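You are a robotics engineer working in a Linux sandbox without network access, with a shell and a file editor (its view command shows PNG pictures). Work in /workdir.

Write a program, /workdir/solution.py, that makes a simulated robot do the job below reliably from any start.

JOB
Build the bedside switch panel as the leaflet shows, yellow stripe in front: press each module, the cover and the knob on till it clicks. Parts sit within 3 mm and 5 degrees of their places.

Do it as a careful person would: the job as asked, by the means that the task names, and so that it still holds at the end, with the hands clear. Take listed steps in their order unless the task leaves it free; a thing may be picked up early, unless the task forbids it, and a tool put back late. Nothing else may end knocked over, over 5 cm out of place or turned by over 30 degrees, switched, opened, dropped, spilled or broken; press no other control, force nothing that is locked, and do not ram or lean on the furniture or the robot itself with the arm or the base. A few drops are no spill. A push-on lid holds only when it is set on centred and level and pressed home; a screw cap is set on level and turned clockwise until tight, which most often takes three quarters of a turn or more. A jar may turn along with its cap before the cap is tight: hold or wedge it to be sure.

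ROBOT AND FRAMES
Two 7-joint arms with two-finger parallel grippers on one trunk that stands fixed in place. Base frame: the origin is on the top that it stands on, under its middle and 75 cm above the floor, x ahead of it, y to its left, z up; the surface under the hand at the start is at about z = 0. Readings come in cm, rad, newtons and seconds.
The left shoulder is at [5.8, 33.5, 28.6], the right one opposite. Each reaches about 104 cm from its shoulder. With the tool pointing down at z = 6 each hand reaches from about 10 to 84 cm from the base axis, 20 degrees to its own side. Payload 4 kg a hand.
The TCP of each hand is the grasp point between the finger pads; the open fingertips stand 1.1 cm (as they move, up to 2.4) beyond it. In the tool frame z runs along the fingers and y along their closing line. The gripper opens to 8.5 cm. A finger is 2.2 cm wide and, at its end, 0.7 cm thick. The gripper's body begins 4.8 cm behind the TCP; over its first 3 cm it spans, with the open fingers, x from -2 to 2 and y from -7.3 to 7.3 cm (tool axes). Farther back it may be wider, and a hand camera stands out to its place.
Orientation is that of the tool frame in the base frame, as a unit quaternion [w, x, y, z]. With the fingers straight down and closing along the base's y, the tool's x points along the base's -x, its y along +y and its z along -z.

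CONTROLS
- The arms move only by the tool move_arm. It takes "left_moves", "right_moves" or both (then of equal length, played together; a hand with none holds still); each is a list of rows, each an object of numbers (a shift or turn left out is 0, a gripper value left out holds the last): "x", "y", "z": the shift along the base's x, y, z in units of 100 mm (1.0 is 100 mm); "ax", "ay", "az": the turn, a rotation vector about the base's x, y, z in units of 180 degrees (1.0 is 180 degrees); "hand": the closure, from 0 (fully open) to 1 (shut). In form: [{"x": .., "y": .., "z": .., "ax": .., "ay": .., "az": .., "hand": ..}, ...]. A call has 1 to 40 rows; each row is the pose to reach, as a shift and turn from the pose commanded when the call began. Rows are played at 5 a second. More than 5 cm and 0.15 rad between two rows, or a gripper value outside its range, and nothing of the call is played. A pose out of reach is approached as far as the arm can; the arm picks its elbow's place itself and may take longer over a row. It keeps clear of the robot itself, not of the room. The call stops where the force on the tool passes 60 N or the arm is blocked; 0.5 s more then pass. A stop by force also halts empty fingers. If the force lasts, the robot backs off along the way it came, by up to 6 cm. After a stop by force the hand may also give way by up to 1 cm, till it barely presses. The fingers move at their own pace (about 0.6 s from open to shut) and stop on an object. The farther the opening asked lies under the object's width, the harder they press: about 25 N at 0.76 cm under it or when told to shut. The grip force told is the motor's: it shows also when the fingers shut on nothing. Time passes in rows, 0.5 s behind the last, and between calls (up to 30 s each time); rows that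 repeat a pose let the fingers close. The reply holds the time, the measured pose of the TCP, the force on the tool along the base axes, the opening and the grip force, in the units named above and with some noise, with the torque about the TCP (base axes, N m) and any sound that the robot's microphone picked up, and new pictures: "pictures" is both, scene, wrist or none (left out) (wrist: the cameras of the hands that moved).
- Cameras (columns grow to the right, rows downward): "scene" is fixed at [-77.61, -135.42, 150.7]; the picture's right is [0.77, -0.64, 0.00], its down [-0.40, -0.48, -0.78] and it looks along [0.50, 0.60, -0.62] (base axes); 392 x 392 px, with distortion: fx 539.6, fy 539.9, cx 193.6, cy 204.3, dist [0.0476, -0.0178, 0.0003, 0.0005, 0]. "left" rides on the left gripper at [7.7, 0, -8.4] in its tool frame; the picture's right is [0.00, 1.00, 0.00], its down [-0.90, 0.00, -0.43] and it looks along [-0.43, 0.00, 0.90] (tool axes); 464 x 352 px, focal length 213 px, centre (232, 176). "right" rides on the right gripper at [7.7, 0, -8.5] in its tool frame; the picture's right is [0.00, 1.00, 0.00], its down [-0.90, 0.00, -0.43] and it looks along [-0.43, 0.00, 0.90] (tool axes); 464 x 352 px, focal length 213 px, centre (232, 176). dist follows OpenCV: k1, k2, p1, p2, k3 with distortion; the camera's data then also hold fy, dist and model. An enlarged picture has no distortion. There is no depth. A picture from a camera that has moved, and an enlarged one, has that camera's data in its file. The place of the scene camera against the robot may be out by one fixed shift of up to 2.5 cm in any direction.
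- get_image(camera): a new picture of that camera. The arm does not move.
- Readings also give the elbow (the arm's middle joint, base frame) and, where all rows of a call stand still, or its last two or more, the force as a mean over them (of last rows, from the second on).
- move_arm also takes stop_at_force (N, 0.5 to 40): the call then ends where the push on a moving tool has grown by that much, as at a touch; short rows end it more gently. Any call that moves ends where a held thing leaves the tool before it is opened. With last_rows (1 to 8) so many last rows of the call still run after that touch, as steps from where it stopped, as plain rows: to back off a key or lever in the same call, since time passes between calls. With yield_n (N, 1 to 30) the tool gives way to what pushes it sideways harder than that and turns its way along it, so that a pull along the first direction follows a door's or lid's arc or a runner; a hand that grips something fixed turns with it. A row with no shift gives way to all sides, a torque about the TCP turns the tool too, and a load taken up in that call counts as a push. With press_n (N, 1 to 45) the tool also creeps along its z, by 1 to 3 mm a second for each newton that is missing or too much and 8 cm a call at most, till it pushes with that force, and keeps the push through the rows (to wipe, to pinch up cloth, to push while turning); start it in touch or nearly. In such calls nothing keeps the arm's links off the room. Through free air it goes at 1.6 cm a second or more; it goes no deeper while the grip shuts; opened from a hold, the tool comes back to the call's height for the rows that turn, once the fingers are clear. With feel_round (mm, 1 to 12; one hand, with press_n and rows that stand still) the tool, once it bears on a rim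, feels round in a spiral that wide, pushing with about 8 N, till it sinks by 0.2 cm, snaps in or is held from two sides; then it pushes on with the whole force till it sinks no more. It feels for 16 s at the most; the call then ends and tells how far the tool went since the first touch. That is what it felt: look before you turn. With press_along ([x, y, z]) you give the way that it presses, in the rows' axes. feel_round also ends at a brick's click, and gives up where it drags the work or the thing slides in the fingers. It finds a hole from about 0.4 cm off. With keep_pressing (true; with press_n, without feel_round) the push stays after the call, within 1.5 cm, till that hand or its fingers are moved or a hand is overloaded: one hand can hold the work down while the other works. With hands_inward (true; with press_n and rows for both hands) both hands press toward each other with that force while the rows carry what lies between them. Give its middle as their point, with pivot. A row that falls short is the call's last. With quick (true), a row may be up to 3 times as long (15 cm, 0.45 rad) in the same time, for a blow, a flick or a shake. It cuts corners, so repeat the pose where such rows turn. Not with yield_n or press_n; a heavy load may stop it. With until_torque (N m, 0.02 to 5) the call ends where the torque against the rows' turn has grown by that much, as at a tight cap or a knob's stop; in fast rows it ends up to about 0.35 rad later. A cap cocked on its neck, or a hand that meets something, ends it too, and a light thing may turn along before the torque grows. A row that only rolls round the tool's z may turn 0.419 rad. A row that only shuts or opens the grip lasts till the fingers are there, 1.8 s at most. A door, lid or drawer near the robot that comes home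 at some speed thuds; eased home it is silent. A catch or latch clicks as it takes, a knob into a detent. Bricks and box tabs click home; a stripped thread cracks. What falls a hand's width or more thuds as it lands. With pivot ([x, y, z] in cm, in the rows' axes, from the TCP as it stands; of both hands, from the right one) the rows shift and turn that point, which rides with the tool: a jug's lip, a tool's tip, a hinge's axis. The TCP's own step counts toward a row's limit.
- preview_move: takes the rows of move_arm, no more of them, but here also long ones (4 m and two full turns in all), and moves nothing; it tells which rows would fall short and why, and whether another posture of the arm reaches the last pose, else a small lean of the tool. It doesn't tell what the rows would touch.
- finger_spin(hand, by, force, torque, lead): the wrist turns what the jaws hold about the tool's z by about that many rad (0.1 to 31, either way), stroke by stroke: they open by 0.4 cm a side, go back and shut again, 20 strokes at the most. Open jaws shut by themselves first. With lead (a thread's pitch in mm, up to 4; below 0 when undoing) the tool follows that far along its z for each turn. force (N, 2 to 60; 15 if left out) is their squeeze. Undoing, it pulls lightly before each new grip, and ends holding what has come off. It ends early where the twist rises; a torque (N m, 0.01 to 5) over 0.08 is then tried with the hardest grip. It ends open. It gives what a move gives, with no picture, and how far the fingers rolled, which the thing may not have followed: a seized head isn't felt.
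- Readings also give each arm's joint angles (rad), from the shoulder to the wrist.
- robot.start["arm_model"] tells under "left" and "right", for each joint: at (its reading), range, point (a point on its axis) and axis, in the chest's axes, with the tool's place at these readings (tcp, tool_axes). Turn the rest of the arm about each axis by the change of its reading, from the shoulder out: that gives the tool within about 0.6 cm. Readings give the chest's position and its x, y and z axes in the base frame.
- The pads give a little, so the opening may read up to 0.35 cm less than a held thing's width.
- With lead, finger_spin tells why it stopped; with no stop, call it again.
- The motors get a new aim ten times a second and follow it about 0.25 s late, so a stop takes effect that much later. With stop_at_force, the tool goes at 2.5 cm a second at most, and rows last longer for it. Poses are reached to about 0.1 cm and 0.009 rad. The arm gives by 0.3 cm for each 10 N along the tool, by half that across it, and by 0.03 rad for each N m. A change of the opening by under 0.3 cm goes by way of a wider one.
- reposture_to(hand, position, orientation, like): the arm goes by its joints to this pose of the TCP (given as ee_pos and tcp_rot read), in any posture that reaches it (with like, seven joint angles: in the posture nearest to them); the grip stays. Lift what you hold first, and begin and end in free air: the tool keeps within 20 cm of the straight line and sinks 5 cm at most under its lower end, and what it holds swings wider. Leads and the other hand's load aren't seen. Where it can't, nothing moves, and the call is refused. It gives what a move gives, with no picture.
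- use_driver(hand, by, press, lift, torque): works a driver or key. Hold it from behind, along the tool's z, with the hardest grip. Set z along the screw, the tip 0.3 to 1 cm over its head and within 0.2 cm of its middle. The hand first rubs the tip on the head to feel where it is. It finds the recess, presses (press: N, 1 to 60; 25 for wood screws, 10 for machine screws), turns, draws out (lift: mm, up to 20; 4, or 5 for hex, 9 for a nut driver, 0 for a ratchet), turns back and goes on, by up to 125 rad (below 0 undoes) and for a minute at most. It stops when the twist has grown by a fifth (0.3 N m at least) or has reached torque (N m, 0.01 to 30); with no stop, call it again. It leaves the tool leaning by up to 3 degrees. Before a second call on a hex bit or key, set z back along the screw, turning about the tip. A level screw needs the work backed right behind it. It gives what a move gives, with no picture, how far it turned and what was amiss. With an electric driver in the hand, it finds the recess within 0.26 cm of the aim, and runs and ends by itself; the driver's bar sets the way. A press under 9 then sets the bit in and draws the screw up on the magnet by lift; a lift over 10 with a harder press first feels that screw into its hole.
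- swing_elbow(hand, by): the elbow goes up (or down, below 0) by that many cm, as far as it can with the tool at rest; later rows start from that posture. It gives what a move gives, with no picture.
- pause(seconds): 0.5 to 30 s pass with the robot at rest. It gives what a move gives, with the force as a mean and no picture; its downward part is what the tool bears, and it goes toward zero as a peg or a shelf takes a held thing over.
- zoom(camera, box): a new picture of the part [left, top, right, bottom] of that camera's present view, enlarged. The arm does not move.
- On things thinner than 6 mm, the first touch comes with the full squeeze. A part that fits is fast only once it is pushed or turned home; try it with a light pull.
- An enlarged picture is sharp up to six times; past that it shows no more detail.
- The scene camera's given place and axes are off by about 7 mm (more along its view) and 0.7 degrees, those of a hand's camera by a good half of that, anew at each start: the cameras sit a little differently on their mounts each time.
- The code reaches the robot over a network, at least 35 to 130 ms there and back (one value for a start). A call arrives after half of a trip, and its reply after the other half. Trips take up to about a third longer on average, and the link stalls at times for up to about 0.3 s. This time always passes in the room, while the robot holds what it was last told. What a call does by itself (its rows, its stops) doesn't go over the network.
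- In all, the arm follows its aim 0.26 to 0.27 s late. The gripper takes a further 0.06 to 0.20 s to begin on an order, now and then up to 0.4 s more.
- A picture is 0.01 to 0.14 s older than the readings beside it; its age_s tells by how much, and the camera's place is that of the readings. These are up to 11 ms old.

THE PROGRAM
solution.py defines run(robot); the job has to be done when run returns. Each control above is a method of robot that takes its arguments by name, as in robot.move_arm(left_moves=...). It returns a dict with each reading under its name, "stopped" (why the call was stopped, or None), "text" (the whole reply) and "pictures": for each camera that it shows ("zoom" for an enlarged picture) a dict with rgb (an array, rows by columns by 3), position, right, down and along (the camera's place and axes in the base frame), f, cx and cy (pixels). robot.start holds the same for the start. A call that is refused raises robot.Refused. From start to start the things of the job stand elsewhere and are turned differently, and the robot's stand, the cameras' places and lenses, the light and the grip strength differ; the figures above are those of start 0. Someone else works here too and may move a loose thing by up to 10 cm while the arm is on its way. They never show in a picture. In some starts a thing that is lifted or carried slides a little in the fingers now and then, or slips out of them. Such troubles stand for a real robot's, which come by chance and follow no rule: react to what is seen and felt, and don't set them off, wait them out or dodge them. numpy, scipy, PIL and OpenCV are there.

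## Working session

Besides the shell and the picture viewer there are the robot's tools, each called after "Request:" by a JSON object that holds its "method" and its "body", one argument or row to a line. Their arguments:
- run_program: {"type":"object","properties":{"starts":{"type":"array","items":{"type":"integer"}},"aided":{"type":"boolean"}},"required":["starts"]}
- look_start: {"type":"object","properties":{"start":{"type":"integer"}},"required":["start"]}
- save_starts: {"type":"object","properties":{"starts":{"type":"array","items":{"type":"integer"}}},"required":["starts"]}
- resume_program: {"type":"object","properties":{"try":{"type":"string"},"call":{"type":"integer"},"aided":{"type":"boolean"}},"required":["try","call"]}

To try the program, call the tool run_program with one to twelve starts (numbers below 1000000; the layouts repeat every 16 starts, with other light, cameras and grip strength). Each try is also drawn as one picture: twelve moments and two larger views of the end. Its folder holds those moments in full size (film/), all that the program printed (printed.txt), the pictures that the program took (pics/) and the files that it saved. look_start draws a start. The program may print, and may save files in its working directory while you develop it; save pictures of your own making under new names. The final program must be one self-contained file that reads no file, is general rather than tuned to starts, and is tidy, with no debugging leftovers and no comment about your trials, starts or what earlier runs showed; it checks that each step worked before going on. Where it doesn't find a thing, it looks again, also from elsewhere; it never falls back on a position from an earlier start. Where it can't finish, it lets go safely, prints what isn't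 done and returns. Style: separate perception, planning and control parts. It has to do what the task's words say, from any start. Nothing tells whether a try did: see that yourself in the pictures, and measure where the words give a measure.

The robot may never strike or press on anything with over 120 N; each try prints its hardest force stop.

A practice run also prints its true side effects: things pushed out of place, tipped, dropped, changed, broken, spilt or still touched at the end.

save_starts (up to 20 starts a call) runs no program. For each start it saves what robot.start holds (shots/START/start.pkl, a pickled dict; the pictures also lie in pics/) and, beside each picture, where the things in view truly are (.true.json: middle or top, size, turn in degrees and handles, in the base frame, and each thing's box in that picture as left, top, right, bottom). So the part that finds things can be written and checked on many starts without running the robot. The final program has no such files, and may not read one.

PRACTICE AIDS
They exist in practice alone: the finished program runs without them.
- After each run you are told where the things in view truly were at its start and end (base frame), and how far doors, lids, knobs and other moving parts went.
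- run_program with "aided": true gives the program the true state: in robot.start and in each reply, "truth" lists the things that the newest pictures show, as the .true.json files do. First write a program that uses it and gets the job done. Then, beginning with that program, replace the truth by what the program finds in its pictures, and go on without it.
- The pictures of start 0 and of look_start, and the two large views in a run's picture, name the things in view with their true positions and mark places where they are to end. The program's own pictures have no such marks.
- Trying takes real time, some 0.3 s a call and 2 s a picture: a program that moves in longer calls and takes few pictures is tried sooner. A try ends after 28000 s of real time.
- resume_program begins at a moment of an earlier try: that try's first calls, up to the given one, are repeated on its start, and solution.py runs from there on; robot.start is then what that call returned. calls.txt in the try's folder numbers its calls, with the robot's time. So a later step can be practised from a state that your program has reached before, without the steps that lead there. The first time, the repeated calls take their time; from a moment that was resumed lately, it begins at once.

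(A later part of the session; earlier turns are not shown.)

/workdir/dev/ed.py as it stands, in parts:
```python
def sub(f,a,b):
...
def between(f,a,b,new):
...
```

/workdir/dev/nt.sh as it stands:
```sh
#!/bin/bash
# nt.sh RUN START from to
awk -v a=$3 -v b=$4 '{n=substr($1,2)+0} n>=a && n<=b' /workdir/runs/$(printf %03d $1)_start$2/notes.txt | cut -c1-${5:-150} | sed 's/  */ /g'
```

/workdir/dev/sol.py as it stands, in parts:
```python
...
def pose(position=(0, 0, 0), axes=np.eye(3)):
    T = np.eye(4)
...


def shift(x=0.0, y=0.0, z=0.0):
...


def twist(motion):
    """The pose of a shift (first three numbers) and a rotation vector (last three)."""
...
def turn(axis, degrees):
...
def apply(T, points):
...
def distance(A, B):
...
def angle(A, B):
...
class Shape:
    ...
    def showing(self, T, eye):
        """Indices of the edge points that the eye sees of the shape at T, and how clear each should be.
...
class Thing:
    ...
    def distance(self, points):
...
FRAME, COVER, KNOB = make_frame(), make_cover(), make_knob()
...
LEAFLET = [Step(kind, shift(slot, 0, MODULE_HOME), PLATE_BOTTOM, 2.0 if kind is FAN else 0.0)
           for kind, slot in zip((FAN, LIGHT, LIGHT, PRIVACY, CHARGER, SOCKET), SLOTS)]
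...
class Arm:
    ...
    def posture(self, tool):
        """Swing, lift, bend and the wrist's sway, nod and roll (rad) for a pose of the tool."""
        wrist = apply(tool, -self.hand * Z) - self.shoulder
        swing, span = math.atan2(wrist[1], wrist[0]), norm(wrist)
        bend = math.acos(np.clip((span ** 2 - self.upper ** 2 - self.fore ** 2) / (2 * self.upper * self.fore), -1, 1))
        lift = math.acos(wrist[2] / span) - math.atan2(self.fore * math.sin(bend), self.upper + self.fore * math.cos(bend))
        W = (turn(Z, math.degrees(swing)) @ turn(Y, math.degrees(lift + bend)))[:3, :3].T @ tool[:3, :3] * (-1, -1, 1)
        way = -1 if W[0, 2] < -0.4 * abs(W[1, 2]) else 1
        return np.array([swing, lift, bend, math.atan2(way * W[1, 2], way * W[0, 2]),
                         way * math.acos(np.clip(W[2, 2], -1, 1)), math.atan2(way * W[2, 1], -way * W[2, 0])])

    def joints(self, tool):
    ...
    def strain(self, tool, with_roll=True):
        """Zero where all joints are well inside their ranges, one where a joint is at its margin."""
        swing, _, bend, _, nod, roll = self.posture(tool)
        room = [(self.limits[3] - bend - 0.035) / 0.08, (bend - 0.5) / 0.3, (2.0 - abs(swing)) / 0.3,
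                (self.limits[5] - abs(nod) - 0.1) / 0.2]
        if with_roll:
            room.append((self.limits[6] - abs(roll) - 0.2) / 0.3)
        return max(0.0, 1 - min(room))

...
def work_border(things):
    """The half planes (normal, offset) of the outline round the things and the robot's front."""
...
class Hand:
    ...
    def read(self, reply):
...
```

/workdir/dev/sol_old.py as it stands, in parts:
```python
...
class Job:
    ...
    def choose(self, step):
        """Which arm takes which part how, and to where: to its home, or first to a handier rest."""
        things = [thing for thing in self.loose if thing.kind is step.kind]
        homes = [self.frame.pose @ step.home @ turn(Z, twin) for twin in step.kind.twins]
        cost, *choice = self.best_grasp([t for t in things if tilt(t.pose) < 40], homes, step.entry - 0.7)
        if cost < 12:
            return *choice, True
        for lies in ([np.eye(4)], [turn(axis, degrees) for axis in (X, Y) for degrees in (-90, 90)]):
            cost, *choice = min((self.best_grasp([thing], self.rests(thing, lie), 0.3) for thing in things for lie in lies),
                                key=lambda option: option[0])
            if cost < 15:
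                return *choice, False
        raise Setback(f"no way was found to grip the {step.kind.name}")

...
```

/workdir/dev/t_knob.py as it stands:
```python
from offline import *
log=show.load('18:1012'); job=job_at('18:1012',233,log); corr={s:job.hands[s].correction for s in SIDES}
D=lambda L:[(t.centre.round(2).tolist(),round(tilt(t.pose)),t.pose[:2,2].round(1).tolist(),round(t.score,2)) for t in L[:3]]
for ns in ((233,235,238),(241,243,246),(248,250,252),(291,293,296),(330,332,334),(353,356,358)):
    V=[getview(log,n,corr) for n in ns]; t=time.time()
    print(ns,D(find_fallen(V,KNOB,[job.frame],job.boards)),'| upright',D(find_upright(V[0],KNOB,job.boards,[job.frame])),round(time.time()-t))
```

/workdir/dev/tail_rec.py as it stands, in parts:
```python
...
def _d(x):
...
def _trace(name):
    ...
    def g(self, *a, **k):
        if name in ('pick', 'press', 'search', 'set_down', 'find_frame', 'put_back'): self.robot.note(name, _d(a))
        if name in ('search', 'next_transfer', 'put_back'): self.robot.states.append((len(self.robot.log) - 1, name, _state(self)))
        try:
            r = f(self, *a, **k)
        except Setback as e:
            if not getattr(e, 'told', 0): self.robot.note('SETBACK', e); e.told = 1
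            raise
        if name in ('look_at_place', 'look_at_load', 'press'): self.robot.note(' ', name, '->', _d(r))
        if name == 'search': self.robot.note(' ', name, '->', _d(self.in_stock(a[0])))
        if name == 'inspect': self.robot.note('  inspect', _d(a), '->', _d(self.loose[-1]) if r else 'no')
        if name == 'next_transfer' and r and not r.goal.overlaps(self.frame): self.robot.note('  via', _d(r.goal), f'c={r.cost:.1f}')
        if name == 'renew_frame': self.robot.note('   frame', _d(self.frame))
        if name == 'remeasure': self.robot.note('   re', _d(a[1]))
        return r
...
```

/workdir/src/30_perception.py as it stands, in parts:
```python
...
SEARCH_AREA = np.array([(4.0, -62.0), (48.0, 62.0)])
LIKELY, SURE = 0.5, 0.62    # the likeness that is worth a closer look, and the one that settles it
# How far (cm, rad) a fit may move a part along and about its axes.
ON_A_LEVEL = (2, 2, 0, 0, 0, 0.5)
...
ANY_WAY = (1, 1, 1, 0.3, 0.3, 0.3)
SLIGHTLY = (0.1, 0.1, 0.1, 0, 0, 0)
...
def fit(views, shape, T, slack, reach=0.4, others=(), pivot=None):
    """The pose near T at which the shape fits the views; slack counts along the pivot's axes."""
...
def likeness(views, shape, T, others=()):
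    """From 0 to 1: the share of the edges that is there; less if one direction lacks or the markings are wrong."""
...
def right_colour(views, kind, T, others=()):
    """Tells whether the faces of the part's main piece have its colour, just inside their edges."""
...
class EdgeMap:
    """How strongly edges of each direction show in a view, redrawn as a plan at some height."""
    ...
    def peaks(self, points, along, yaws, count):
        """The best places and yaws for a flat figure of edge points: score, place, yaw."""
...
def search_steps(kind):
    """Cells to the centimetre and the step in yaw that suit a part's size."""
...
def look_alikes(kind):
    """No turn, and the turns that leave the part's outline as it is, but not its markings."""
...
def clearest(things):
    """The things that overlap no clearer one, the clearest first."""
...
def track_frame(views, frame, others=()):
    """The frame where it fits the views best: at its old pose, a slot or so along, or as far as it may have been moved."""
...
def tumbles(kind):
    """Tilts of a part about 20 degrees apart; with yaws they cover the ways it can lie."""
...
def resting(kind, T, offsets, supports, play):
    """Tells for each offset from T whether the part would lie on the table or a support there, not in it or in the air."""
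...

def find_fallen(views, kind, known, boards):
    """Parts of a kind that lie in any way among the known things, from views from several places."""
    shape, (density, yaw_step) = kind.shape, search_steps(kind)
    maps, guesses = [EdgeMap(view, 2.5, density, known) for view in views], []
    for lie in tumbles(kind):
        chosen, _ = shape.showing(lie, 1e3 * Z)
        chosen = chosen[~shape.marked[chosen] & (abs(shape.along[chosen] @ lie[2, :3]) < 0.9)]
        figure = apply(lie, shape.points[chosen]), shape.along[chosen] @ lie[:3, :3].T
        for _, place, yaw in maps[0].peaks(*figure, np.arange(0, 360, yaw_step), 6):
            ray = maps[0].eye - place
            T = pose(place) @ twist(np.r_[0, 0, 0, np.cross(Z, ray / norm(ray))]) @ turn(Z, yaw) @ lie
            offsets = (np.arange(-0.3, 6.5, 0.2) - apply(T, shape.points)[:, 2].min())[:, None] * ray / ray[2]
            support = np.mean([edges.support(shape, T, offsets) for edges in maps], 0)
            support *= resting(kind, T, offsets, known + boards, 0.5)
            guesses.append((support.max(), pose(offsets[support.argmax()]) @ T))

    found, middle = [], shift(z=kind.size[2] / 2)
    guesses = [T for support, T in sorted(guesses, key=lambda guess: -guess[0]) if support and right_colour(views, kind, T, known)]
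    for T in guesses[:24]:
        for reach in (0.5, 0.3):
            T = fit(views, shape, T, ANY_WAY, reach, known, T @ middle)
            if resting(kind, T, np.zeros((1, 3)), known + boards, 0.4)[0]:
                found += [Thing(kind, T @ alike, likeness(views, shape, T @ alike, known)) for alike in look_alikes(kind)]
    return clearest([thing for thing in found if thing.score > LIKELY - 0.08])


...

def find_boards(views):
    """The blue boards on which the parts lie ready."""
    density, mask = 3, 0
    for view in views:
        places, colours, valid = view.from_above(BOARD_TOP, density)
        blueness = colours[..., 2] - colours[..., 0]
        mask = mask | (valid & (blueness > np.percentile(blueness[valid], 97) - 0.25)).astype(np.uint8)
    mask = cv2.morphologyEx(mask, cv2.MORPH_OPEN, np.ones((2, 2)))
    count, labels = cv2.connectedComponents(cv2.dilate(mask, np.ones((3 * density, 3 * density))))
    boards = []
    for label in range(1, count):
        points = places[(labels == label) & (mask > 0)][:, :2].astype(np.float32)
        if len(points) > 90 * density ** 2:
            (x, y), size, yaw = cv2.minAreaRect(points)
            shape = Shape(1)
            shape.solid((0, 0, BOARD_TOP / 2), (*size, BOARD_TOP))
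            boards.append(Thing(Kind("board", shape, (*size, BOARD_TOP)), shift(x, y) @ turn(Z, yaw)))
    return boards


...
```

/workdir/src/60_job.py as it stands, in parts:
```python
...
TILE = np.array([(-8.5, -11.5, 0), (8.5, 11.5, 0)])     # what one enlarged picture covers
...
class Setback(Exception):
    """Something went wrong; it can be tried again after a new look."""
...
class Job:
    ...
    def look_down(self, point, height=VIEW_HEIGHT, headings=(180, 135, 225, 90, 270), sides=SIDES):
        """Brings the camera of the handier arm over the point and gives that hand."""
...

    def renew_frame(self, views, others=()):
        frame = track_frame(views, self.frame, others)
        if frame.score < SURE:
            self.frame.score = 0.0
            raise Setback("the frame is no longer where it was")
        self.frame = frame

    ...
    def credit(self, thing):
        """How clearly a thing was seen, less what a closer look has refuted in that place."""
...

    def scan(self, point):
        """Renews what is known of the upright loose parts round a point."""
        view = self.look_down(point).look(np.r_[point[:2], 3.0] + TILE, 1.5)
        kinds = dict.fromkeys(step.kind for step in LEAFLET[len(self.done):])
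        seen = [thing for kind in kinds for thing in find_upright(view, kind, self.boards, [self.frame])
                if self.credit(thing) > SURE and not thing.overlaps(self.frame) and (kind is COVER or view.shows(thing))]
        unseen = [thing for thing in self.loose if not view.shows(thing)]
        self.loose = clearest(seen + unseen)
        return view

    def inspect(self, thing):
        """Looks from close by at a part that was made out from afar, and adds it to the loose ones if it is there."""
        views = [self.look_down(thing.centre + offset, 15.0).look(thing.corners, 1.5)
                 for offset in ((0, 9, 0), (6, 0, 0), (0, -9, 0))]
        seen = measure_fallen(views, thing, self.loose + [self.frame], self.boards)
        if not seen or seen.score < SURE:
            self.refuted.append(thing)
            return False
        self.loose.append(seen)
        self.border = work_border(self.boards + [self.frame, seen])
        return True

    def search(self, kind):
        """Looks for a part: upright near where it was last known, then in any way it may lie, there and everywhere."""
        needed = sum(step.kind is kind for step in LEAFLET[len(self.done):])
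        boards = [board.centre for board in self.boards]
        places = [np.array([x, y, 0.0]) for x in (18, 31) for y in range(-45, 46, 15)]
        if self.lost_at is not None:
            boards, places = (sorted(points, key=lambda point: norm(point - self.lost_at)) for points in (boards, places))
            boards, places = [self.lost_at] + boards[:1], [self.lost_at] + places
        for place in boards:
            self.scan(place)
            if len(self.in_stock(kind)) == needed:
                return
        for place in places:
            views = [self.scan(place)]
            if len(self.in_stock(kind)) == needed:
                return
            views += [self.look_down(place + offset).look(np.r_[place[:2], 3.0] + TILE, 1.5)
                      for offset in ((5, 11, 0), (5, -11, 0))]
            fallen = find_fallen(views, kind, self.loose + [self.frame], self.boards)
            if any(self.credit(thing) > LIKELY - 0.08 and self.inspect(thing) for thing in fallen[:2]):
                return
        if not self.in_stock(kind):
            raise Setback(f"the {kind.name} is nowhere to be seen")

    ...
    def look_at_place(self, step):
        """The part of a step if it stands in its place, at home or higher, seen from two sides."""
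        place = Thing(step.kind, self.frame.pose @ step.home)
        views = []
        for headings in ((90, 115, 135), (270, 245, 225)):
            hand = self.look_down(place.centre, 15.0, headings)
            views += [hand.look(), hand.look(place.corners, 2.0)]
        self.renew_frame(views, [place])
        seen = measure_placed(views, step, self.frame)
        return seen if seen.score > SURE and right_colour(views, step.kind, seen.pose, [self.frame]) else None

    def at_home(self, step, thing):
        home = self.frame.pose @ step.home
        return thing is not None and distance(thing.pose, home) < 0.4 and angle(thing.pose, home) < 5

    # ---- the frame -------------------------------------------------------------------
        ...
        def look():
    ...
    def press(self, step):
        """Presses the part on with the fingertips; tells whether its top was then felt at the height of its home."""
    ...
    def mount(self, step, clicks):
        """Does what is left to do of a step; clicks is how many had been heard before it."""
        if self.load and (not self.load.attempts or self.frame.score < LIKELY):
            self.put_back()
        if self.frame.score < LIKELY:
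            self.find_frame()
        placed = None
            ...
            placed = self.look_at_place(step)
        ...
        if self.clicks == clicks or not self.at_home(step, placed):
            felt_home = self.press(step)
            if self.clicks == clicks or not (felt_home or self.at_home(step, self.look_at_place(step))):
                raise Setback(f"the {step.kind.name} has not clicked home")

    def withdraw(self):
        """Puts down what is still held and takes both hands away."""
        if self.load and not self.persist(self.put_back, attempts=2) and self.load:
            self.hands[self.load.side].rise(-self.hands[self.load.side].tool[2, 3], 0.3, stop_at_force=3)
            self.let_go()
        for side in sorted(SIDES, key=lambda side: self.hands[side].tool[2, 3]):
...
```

```bash
cd /workdir/dev; export OMP_NUM_THREADS=1; ./nt.sh 20 2009 481 693 150 | grep -v "frame fr\|  re \| re k\|placed\|look_at\|search k\|set_down\|F=" | cut -c1-125; echo; ./nt.sh 20 2004 136 253 150 | grep -v "frame fr\| re l\|placed\|look_at\|search l\|set_down\|F=" | cut -c1-125;echo; ./nt.sh 20 2013 150 324 150 | grep -v "frame fr\| re l\|placed\|look_at\|search l\|set_down\|F=" | cut -c1-125
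```

```text
[481] DROP knob at [27.2, 11.2, 9.0]
[483] SETBACK the knob slipped out of the fingers
[506] inspect knob@[24.79, 8.04, 3.96],-95,72,s0.65 -> no
[512] inspect knob@[23.3, 5.85, 4.58],-94,109,s0.61 -> no
[530] inspect knob@[24.46, -8.71, 0.84],-0,58,s0.57 -> no
[536] inspect knob@[22.84, -8.59, 1.01],-2,57,s0.46 -> no
[549] inspect knob@[32.36, -4.03, 3.97],-97,71,s0.69 -> knob@[32.29, -3.83, 3.97],-100,58,s0.65
[549] search -> knob@[32.29, -3.83, 3.97],-100,58,s0.65
[549] via knob@[25.67, -14.0, 0.8],-45,0,s1.00 c=7.2
[549] pick right knob@[32.29, -3.83, 3.97],-100,58,s0.65 g(w=2.60,c=1.4,lean=32)
[551] SETBACK the knob is no longer where it was
[575] inspect knob@[28.95, 5.76, 4.32],-96,107,s0.72 -> no
[581] inspect knob@[30.51, 7.8, 3.89],-95,73,s0.66 -> no
[593] inspect knob@[28.84, 11.63, 6.07],124,89,s0.66 -> knob@[28.68, 11.73, 5.96],123,90,s0.90
[593] search -> knob@[28.68, 11.73, 5.96],123,90,s0.90
[593] via knob@[31.5, 22.55, 1.99],168,90,s1.00 c=2.2
[593] pick right knob@[28.68, 11.73, 5.96],123,90,s0.90 g(w=2.60,c=0.8,lean=90)
[626] inspect knob@[31.59, 22.34, 2.08],168,84,s0.73 -> knob@[31.56, 22.32, 2.06],168,85,s0.98
[626] search -> knob@[31.56, 22.32, 2.06],168,85,s0.98
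[626] via knob@[25.48, 22.56, 2.01],168,85,s1.00 c=4.2
[626] pick left knob@[31.56, 22.32, 2.06],168,85,s0.98 g(w=2.60,c=1.4,lean=90)
[655] inspect knob@[25.38, 22.72, 2.04],169,84,s0.79 -> knob@[25.34, 22.68, 2.08],169,84,s0.91
[655] search -> knob@[25.34, 22.68, 2.08],169,84,s0.91
[655] via knob@[31.67, -14.0, 0.8],90,0,s1.00 c=7.6
[655] pick left knob@[25.34, 22.68, 2.08],169,84,s0.91 g(w=2.60,c=2.2,lean=45)
[687] inspect knob@[32.28, -14.24, 1.56],-113,27,s0.62 -> knob@[32.18, -14.27, 1.41],-115,32,s0.81
[687] search -> knob@[32.18, -14.27, 1.41],-115,32,s0.81
[687] pick right knob@[32.18, -14.27, 1.41],-115,32,s0.81 g(w=2.60,c=1.4,lean=0)
[693] DROP knob at [27.8, 8.2, 9.1]

[136] press -> 
[136] via light@[21.13, -38.55, 2.84],180,85,s1.00 c=10.1
[136] pick left light@[14.43, 2.39, 3.51],-150,176,s0.97 g(w=1.89,c=4.9,lean=135)
[173] inspect light@[21.04, -38.28, 2.59],1,80,s0.70 -> light@[21.07, -38.25, 2.6],0,80,s0.73
[173] search -> light@[21.07, -38.25, 2.6],0,80,s0.73
[173] via light@[21.29, 14.0, 2.68],-90,80,s1.00 c=6.7
[173] pick left light@[21.07, -38.25, 2.6],0,80,s0.73 g(w=2.19,c=1.5,lean=105)
[205] inspect light@[21.53, 13.92, 2.59],-90,80,s0.81 -> light@[21.55, 13.95, 2.73],-90,80,s0.98
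[205] search -> light@[21.55, 13.95, 2.73],-90,80,s0.98
[205] via light@[27.67, 14.0, 0.8],135,0,s1.00 c=6.5
[205] pick right light@[21.55, 13.95, 2.73],-90,80,s0.98 g(w=2.19,c=1.5,lean=45)
[224] search -> light@[28.16, 14.34, 0.8],136,0,s0.85
[224] pick right light@[28.16, 14.34, 0.8],136,0,s0.85 g(w=4.48,c=0.0,lean=0)
[244] press light
[247] press -> 
[247] pick right priva@[26.05, 26.92, 0.8],-90,0,s0.76 g(w=4.48,c=0.0,lean=0)
[249] re priva@[26.05, 26.91, 0.86],-90,0,s0.76
[252] re priva@[26.05, 26.95, 0.83],-89,0,s0.76
[253] DROP privacy module at [25.4, 16.2, 9.8]

[150] press -> 
[150] via light@[19.0, -28.0, 0.8],-90,0,s1.00 c=8.4
[150] pick left light@[24.32, 15.47, 0.88],-94,85,s0.96 g(w=4.48,c=2.4,lean=58)
[155] SETBACK the fingers met something at the light module
[180] inspect light@[24.3, 15.42, 0.85],77,83,s0.57 -> light@[24.35, 15.46, 0.87],-87,84,s0.92
[180] search -> light@[24.35, 15.46, 0.87],-87,84,s0.92
[180] via light@[16.67, 24.33, 0.8],90,0,s1.00 c=9.7
[180] pick right light@[24.35, 15.46, 0.87],-87,84,s0.92 g(w=4.48,c=1.9,lean=58)
[186] SETBACK the fingers met something at the light module
[212] inspect light@[24.31, 15.42, 0.83],83,82,s0.52 -> light@[24.34, 15.49, 0.91],-96,85,s0.96
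[212] search -> light@[24.34, 15.49, 0.91],-96,85,s0.96
[212] via light@[19.65, 20.98, 1.76],-96,85,s1.00 c=2.5
[212] pick right light@[24.34, 15.49, 0.91],-96,85,s0.96 g(w=4.48,c=1.3,lean=90)
[247] inspect light@[19.69, 20.9, 1.64],92,83,s0.67 -> light@[19.67, 20.98, 1.7],-97,86,s0.95
[247] search -> light@[19.67, 20.98, 1.7],-97,86,s0.95
[247] via light@[19.0, -28.0, 0.8],-90,0,s1.00 c=7.1
[247] pick left light@[19.67, 20.98, 1.7],-97,86,s0.95 g(w=4.48,c=2.2,lean=58)
[253] SETBACK the light module is no longer where it was
[271] inspect light@[16.54, 29.72, 1.85],-76,84,s0.88 -> light@[16.47, 29.83, 1.83],-80,85,s0.89
[271] search -> light@[16.47, 29.83, 1.83],-80,85,s0.89
[271] via light@[19.0, -28.0, 0.8],-90,0,s1.00 c=7.2
[271] pick left light@[16.47, 29.83, 1.83],-80,85,s0.89 g(w=4.48,c=2.2,lean=45)
[292] search -> light@[19.12, -28.11, 0.8],-88,0,s0.97
[292] pick left light@[19.12, -28.11, 0.8],-88,0,s0.97 g(w=4.48,c=0.0,lean=0)
[313] press light
[316] press -> 
[316] pick right priva@[26.04, 32.08, 0.8],-90,0,s0.77 g(w=4.48,c=0.8,lean=12)
[320] re priva@[26.07, 32.06, 0.84],-90,1,s0.77
[323] re priva@[26.06, 32.08, 0.84],-90,0,s0.77
[324] DROP privacy module at [20.2, -3.0, 10.3]
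```

```bash
cd /workdir/dev; export OMP_NUM_THREADS=1; cat t_fall.py; python3 - <<'E'
from ed import *
sub(L,'''        way = -1 if W[0, 2] < -0.4 * abs(W[1, 2]) else 1
        return np.array([swing, lift, bend, math.atan2(way * W[1, 2], way * W[0, 2]),
                         way * math.acos(np.clip(W[2, 2], -1, 1)), math.atan2(way * W[2, 1], -way * W[2, 0])])
''','''        return np.array([swing, lift, bend, math.atan2(W[1, 2], W[0, 2]), math.acos(np.clip(W[2, 2], -1, 1)),
                         math.atan2(W[2, 1], -W[2, 0])])
''')
sub(L,'''        """Zero where all joints are well inside their ranges, one where a joint is at its margin."""
        swing, _, bend, _, nod, roll = self.posture(tool)
        room = [(self.limits[3] - bend - 0.035) / 0.08, (bend - 0.5) / 0.3, (2.0 - abs(swing)) / 0.3,
                (self.limits[5] - abs(nod) - 0.1) / 0.2]
''','''        """Zero where all joints are well inside their ranges; one where a joint is at its margin or the wrist may flip."""
        swing, _, bend, sway, nod, roll = self.posture(tool)
        room = [(self.limits[3] - bend - 0.035) / 0.08, (bend - 0.5) / 0.3, (2.0 - abs(swing)) / 0.3,
                (self.limits[5] - nod - 0.1) / 0.2, (nod - 0.35) / 0.15, (2.0 - abs(sway)) / 0.3]
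''')
sub(P,'''LIKELY, SURE = 0.5, 0.62    # the likeness that is worth a closer look, and the one that settles it
''','''# The likeness that is worth a closer look; and the one that settles it, in a known place and anywhere.
LIKELY, SURE, CLEAR = 0.5, 0.62, 0.72
''')
between(P,'def find_fallen','def find_boards','''def guess_fallen(views, kind, known, boards, height):
    """Rough poses of parts that lie in any way at about that height, each with how well the edges bear it out."""
    shape, (density, yaw_step) = kind.shape, search_steps(kind)
    maps = [EdgeMap(view, height, density, known) for view in views]
    for lie in tumbles(kind):
        chosen, _ = shape.showing(lie, 1e3 * Z)
        chosen = chosen[~shape.marked[chosen] & (abs(shape.along[chosen] @ lie[2, :3]) < 0.9)]
        figure = apply(lie, shape.points[chosen]), shape.along[chosen] @ lie[:3, :3].T
        for _, place, yaw in maps[0].peaks(*figure, np.arange(0, 360, yaw_step), 6):
            ray = maps[0].eye - place
            slant = np.zeros(3) if kind is COVER else np.cross(Z, ray / norm(ray))
            T = pose(place) @ twist(np.r_[0, 0, 0, slant]) @ turn(Z, yaw) @ lie
            offsets = (np.arange(-0.3, 6.5, 0.2) - apply(T, shape.points)[:, 2].min())[:, None] * ray / ray[2]
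            support = np.mean([edges.support(shape, T, offsets) for edges in maps], 0)
            support *= resting(kind, T, offsets, known + boards, 0.5)
            T = pose(offsets[support.argmax()]) @ T
            if support.any() and right_colour(views, kind, T, known):
                yield support.max(), T


def measure_fallen(views, kind, T, known, boards):
    """The parts that fit the views near T and rest on something; each view may be slightly out."""
    def scores(T):
        poses = [fit([view], shape, T, SLIGHTLY, 0.15, known) for view in views]
        return [np.mean([likeness([view], shape, pose @ alike, known) for view, pose in zip(views, poses)])
                for alike in look_alikes(kind)]

    shape, found = kind.shape, []
    for reach in (0.5, 0.25):
        T = fit(views, shape, T, ANY_WAY, reach, known, T @ shift(z=kind.size[2] / 2))
        if resting(kind, T, np.zeros((1, 3)), known + boards, 0.4)[0] and right_colour(views, kind, T, known):
            found += [Thing(kind, T @ alike, score) for alike, score in zip(look_alikes(kind), scores(T))]
    return found


def find_fallen(views, kind, known, boards):
    """Parts of a kind that lie in any way among the known things, from views from several places; the clearest first."""
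    guesses = [guess for height in ((1.2, 3.0, 4.8) if kind is COVER else (2.5,))
               for guess in guess_fallen(views, kind, known, boards, height)]
    return clearest([thing for _, T in sorted(guesses, key=lambda guess: -guess[0])[:24]
                     for thing in measure_fallen(views, kind, T, known, boards)])


''')
between(J,'    def inspect(self','    def search(self','''    def inspect(self, thing):
        """A part that was not well made out, as it is seen from close by and from three sides; None if it is not there."""
        kind, known = thing.kind, self.loose + [self.frame]
        views = [self.look_down(thing.centre + offset, 12 + kind.size[0] / 2).look(thing.corners, 1.5)
                 for offset in ((6, 0, 0), (0, 9, 0), (0, -9, 0))]
        found = measure_fallen(views, kind, thing.pose, known, self.boards)
        if all(seen.score < 0.85 for seen in found):
            found += find_fallen(views, kind, known, self.boards)
        return next((seen for seen in clearest(found) if seen.score > CLEAR), None)

''')
sub(J,'''            views += [self.look_down(place + offset).look(np.r_[place[:2], 3.0] + TILE, 1.5)
                      for offset in ((5, 11, 0), (5, -11, 0))]
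            fallen = find_fallen(views, kind, self.loose + [self.frame], self.boards)
            if any(self.credit(thing) > LIKELY - 0.08 and self.inspect(thing) for thing in fallen[:2]):
                return
''','''            views += [self.look_at_tile(place, offset) for offset in ((5, 11, 0), (5, -11, 0))]
            for thing in find_fallen(views, kind, self.loose + [self.frame], self.boards)[:2]:
                seen = self.credit(thing) > LIKELY and self.inspect(thing)
                if seen:
                    self.loose.append(seen)
                    self.border = work_border(self.boards + [self.frame, seen])
                    return
                self.refuted.append(thing)
''')
sub(J,'''    def scan(self, point):
        """Renews what is known of the upright loose parts round a point."""
        view = self.look_down(point).look(np.r_[point[:2], 3.0] + TILE, 1.5)
''','''    def look_at_tile(self, point, offset=0):
        """A picture of what lies round a point, from above it or from that offset; wider when the cover is in turn."""
        margin = 8.0 if LEAFLET[len(self.done)].kind is COVER else 1.5
        return self.look_down(point + offset).look(np.r_[point[:2], 3.0] + TILE, margin)

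    def scan(self, point):
        """Renews what is known of the upright loose parts round a point."""
        view = self.look_at_tile(point)
''')
sub(J,'''    def renew_frame(self, views, others=()):
        frame = track_frame(views, self.frame, others)
        if frame.score < SURE:''','''    def renew_frame(self, views, others=(), least=SURE):
        frame = track_frame(views, self.frame, others)
        if frame.score < least:''')
sub(J,"self.renew_frame(views, [place])","self.renew_frame(views, [place], LIKELY)")
sub(J,'''            felt_home = self.press(step)
            if self.clicks == clicks or not (felt_home or self.at_home(step, self.look_at_place(step))):
                raise Setback(f"the {step.kind.name} has not clicked home")
''','''            felt_home = self.press(step)
            if self.clicks == clicks:
                seen = self.inspect(placed)
                if seen and not self.at_home(step, seen):
                    self.loose, self.lost_at = self.loose + [seen], None
                raise Setback(f"the {step.kind.name} has not clicked")
            if not (felt_home or self.at_home(step, self.look_at_place(step))):
                raise Setback(f"the {step.kind.name} is not at home")
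''')
sub(J,'''        home = self.frame.pose @ step.home
        return thing is not None and distance(thing.pose, home) < 0.4 and angle(thing.pose, home) < 5
''','''        homes = [self.frame.pose @ step.home @ turn(Z, twin) for twin in step.kind.twins]
        return thing is not None and any(distance(thing.pose, home) < 0.4 and angle(thing.pose, home) < 5 for home in homes)
''')
s=open('tail_rec.py').read()
s=s.replace("_d(self.loose[-1]) if r else 'no'","_d(r) if r else 'no'")
open('tail_rec.py','w').write(s)
E
sed -i 's/likeness(\[view\], shape, pose @ alike, known) for view, pose in zip(views, poses)/likeness([view], shape, own @ alike, known) for view, own in zip(views, poses)/' ../src/30_perception.py
python3 build.py; sed -i 's/,D(\[measure_fallen.*$/)/' t_cov.py; python3 t_cov.py | grep -v true & python3 t_knob.py | sed 's/np.float64//g; s/| upright.*\] / /' ; wait
```

```text
from offline import *
from scipy.spatial import ConvexHull
def lies(kind):
    c=kind.shape.corners; com=np.array([0,0,kind.size[2]*(.6 if kind.thickness<kind.size[2] else .5)]); H=ConvexHull(c); out=[]
    for eq,s in zip(H.equations,H.simplices):
        n=eq[:3]; p=com-(com@n+eq[3])*n; A=np.vstack([c[s].T,np.ones(3)]); w=np.linalg.lstsq(A,np.r_[p,1],rcond=None)[0]
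        if w.min()>-1e-6 and not any(n@o>.99 for o in out): out.append(n)
    return [pose((0,0,0),Rotation.align_vectors([-Z],[n])[0].as_matrix()) for n in out]
def settle(job,kind,xy,lie,yaw):
    T=shift(*xy)@turn(Z,yaw)@lie@shift(z=-kind.size[2]/2); th=Thing(kind,T); T[2,3]-=th.corners[:,2].min()
    pts=np.vstack([kind.shape.corners,kind.shape.points,kind.shape.solids[:,:3]]); things=job.boards+job.loose+[job.frame]
    for z in (0,.8,3.5,4.6):
        U=shift(z=z+.001)@T; P=apply(U,pts)
        if min(o.distance(P).min() for o in things)>-.01 and all(Thing(kind,U).distance(apply(o.pose,o.kind.shape.points)).min()>0 for o in job.loose):
            foot=P[P[:,2]<z+.05]
            if z==0 or np.mean([min(o.distance([p])[0] for o in job.boards+[job.frame])<.1 for p in foot])>(.9 if z<1 else .5): return Thing(kind,U)
            return None
def run_case(seed):
    rng=np.random.default_rng(seed); S=rng.integers(16); k=rng.integers(8); job=make_job(S)
    for step in LEAFLET[:k+1]:
        th=min([t for t in job.loose if t.kind is step.kind],key=lambda t:t.pose[1,3]); job.loose.remove(th)
    job.done=LEAFLET[:k]; job.frame.kind=panel(job.done); L=lies(step.kind)
    if step.kind is COVER: L=[np.eye(4)]
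    else: L=[l for l in L if tilt(l)>5]
    new=None
    for _ in range(200):
        s=rng.random()**2; xy=(1-s)*th.pose[:2,3]+s*(job.frame.pose@step.home)[:2,3]+rng.normal(0,1.5,2)
        new=settle(job,step.kind,xy,L[rng.integers(len(L))],heading(th.pose)+rng.normal(0,10) if step.kind is COVER else rng.uniform(0,360))
        if new: break
    else: return
    job.loose.append(new); out=[f'{seed} L{S} {step.kind.name[:5]} {new.centre} tilt{tilt(new.pose):.0f} top->{math.degrees(math.atan2(new.pose[1,2],new.pose[0,2])):.0f}']; t=time.time(); final=False
    for n in range(6):
        p=job.next_transfer(step); final=p and p.goal.overlaps(job.frame); out.append(desc(p)+(f' ->{tilt(p.goal.pose):.0f} {p.goal.pose[:2,3].round()}' if p and not final else ''))
        if not p: final=False; break
        job.loose.remove(p.thing)
        if final: break
        job.loose.append(p.goal)
    print('OK  ' if final else 'FAIL',' | '.join(out).replace(' lean 0/0','').replace('tip','t'),f'{time.time()-t:.0f}s',flush=True)
if __name__=='__main__':
    for seed in eval(sys.argv[1]): run_case(seed)
(233, 235, 238) [([19.53, -25.47, 1.82], 85, [-0.9, -0.4], (0.91)), ([24.64, -9.75, 4.46], 88, [-1.0, 0.0], (0.46)), ([24.82, -7.86, 5.61], 70, [-0.9, -0.1], (0.37))]  5
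(241, 243, 246) [([19.58, -25.5, 1.8], 86, [-0.9, -0.4], (0.89)), ([24.88, -6.53, 5.75], 93, [1.0, -0.0], (0.48)), ([24.89, -4.83, 5.75], 95, [1.0, -0.1], (0.47))]  3
(248, 250, 252) [([37.17, -24.65, 1.53], 88, [1.0, -0.1], (0.62)), ([37.4, -21.31, 1.25], 91, [1.0, -0.1], (0.59)), ([37.23, -18.73, 0.81], 18, [0.1, -0.3], (0.41))]  4
(291, 293, 296) [([19.59, -25.47, 1.85], 86, [-0.9, -0.4], (0.88)), ([24.64, -4.4, 4.52], 78, [-1.0, -0.1], (0.37)), ([15.03, -21.74, 1.22], 45, [-0.7, 0.2], (0.36))]  3
(330, 332, 334) [([37.2, -20.82, 1.4], 82, [-1.0, -0.0], (0.62)), ([37.56, -19.27, 1.15], 98, [-1.0, -0.1], (0.51)), ([36.38, -37.24, 1.8], 58, [0.8, -0.1], (0.45))]  4
(353, 356, 358) [([37.48, -18.44, 1.4], 96, [1.0, -0.1], (0.64)), ([37.31, -20.99, 1.57], 92, [1.0, 0.0], (0.61)), ([35.48, -24.18, 0.94], 94, [1.0, -0.1], (0.59))]  5
[(801, [22.0, -11.0]), (803, [21.0, -26.0]), (805, [22.0, -11.0]), (807, [26.0, 0.0]), (809, [27.0, -22.0]), (811, [18.0, -15.0]), (813, [23.0, -4.0]), (818, [23.0, -26.0]), (820, [31.0, -15.0]), (822, [36.0, -4.0]), (824, [36.0, -26.0]), (827, [17.0, -0.0]), (829, [23.0, 11.0]), (831, [23.0, -11.0])]
[805, 807, 809] [([24.3, -4.7, 4.0], 91, 34, 0.31), ([20.3, -6.3, 7.1], -88, 21, 0.16), ([28.7, -7.1, 6.2], -88, 34, 0.11)] 16
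[811, 813, 818] [([19.8, -4.6, 6.9], 91, 25, 0.5), ([24.0, -4.4, 3.8], 90, 42, 0.3)] 28
[820, 822, 824] [([24.4, -3.4, 4.2], 91, 27, 0.37), ([28.0, -9.5, 1.4], -92, 15, 0.12)] 21
```

```bash
cd /workdir; ls; wc -l src/*; ls dev; ls runs | tail -5
```

```text
dev
pics
runs
shots
solution.py
src
src_017
start0
view
  108 src/10_geometry.py
  296 src/20_kit.py
  451 src/30_perception.py
  331 src/40_planning.py
   93 src/50_control.py
  473 src/60_job.py
 1752 total
base.py
build.py
corr_12_6.pkl
drops.py
ed.py
eng.py
fitall.py
fitdims.py
fitframe.py
fitmods.py
h1.pkl
h2.pkl
kin.py
mk_held.py
mont.py
mount0L.pkl
mount0Lb.pkl
nt.sh
o1.txt
o2.txt
offline.py
p.out
qs.py
rect.py
replay.py
show.py
sm.sh
sol.py
sol_old.py
states
t2.py
t3.py
t_arr.py
t_bias.py
t_close.py
t_cov.py
t_dbg.py
t_fall.py
t_find.py
t_held.py
t_knob.py
t_plan.py
t_reach.py
t_reg.py
t_slide.py
tail_drop.py
tail_map.py
tail_rec.py
tail_where.py
tools.py
020_start2001
020_start2004
020_start2007
020_start2009
020_start2013
```

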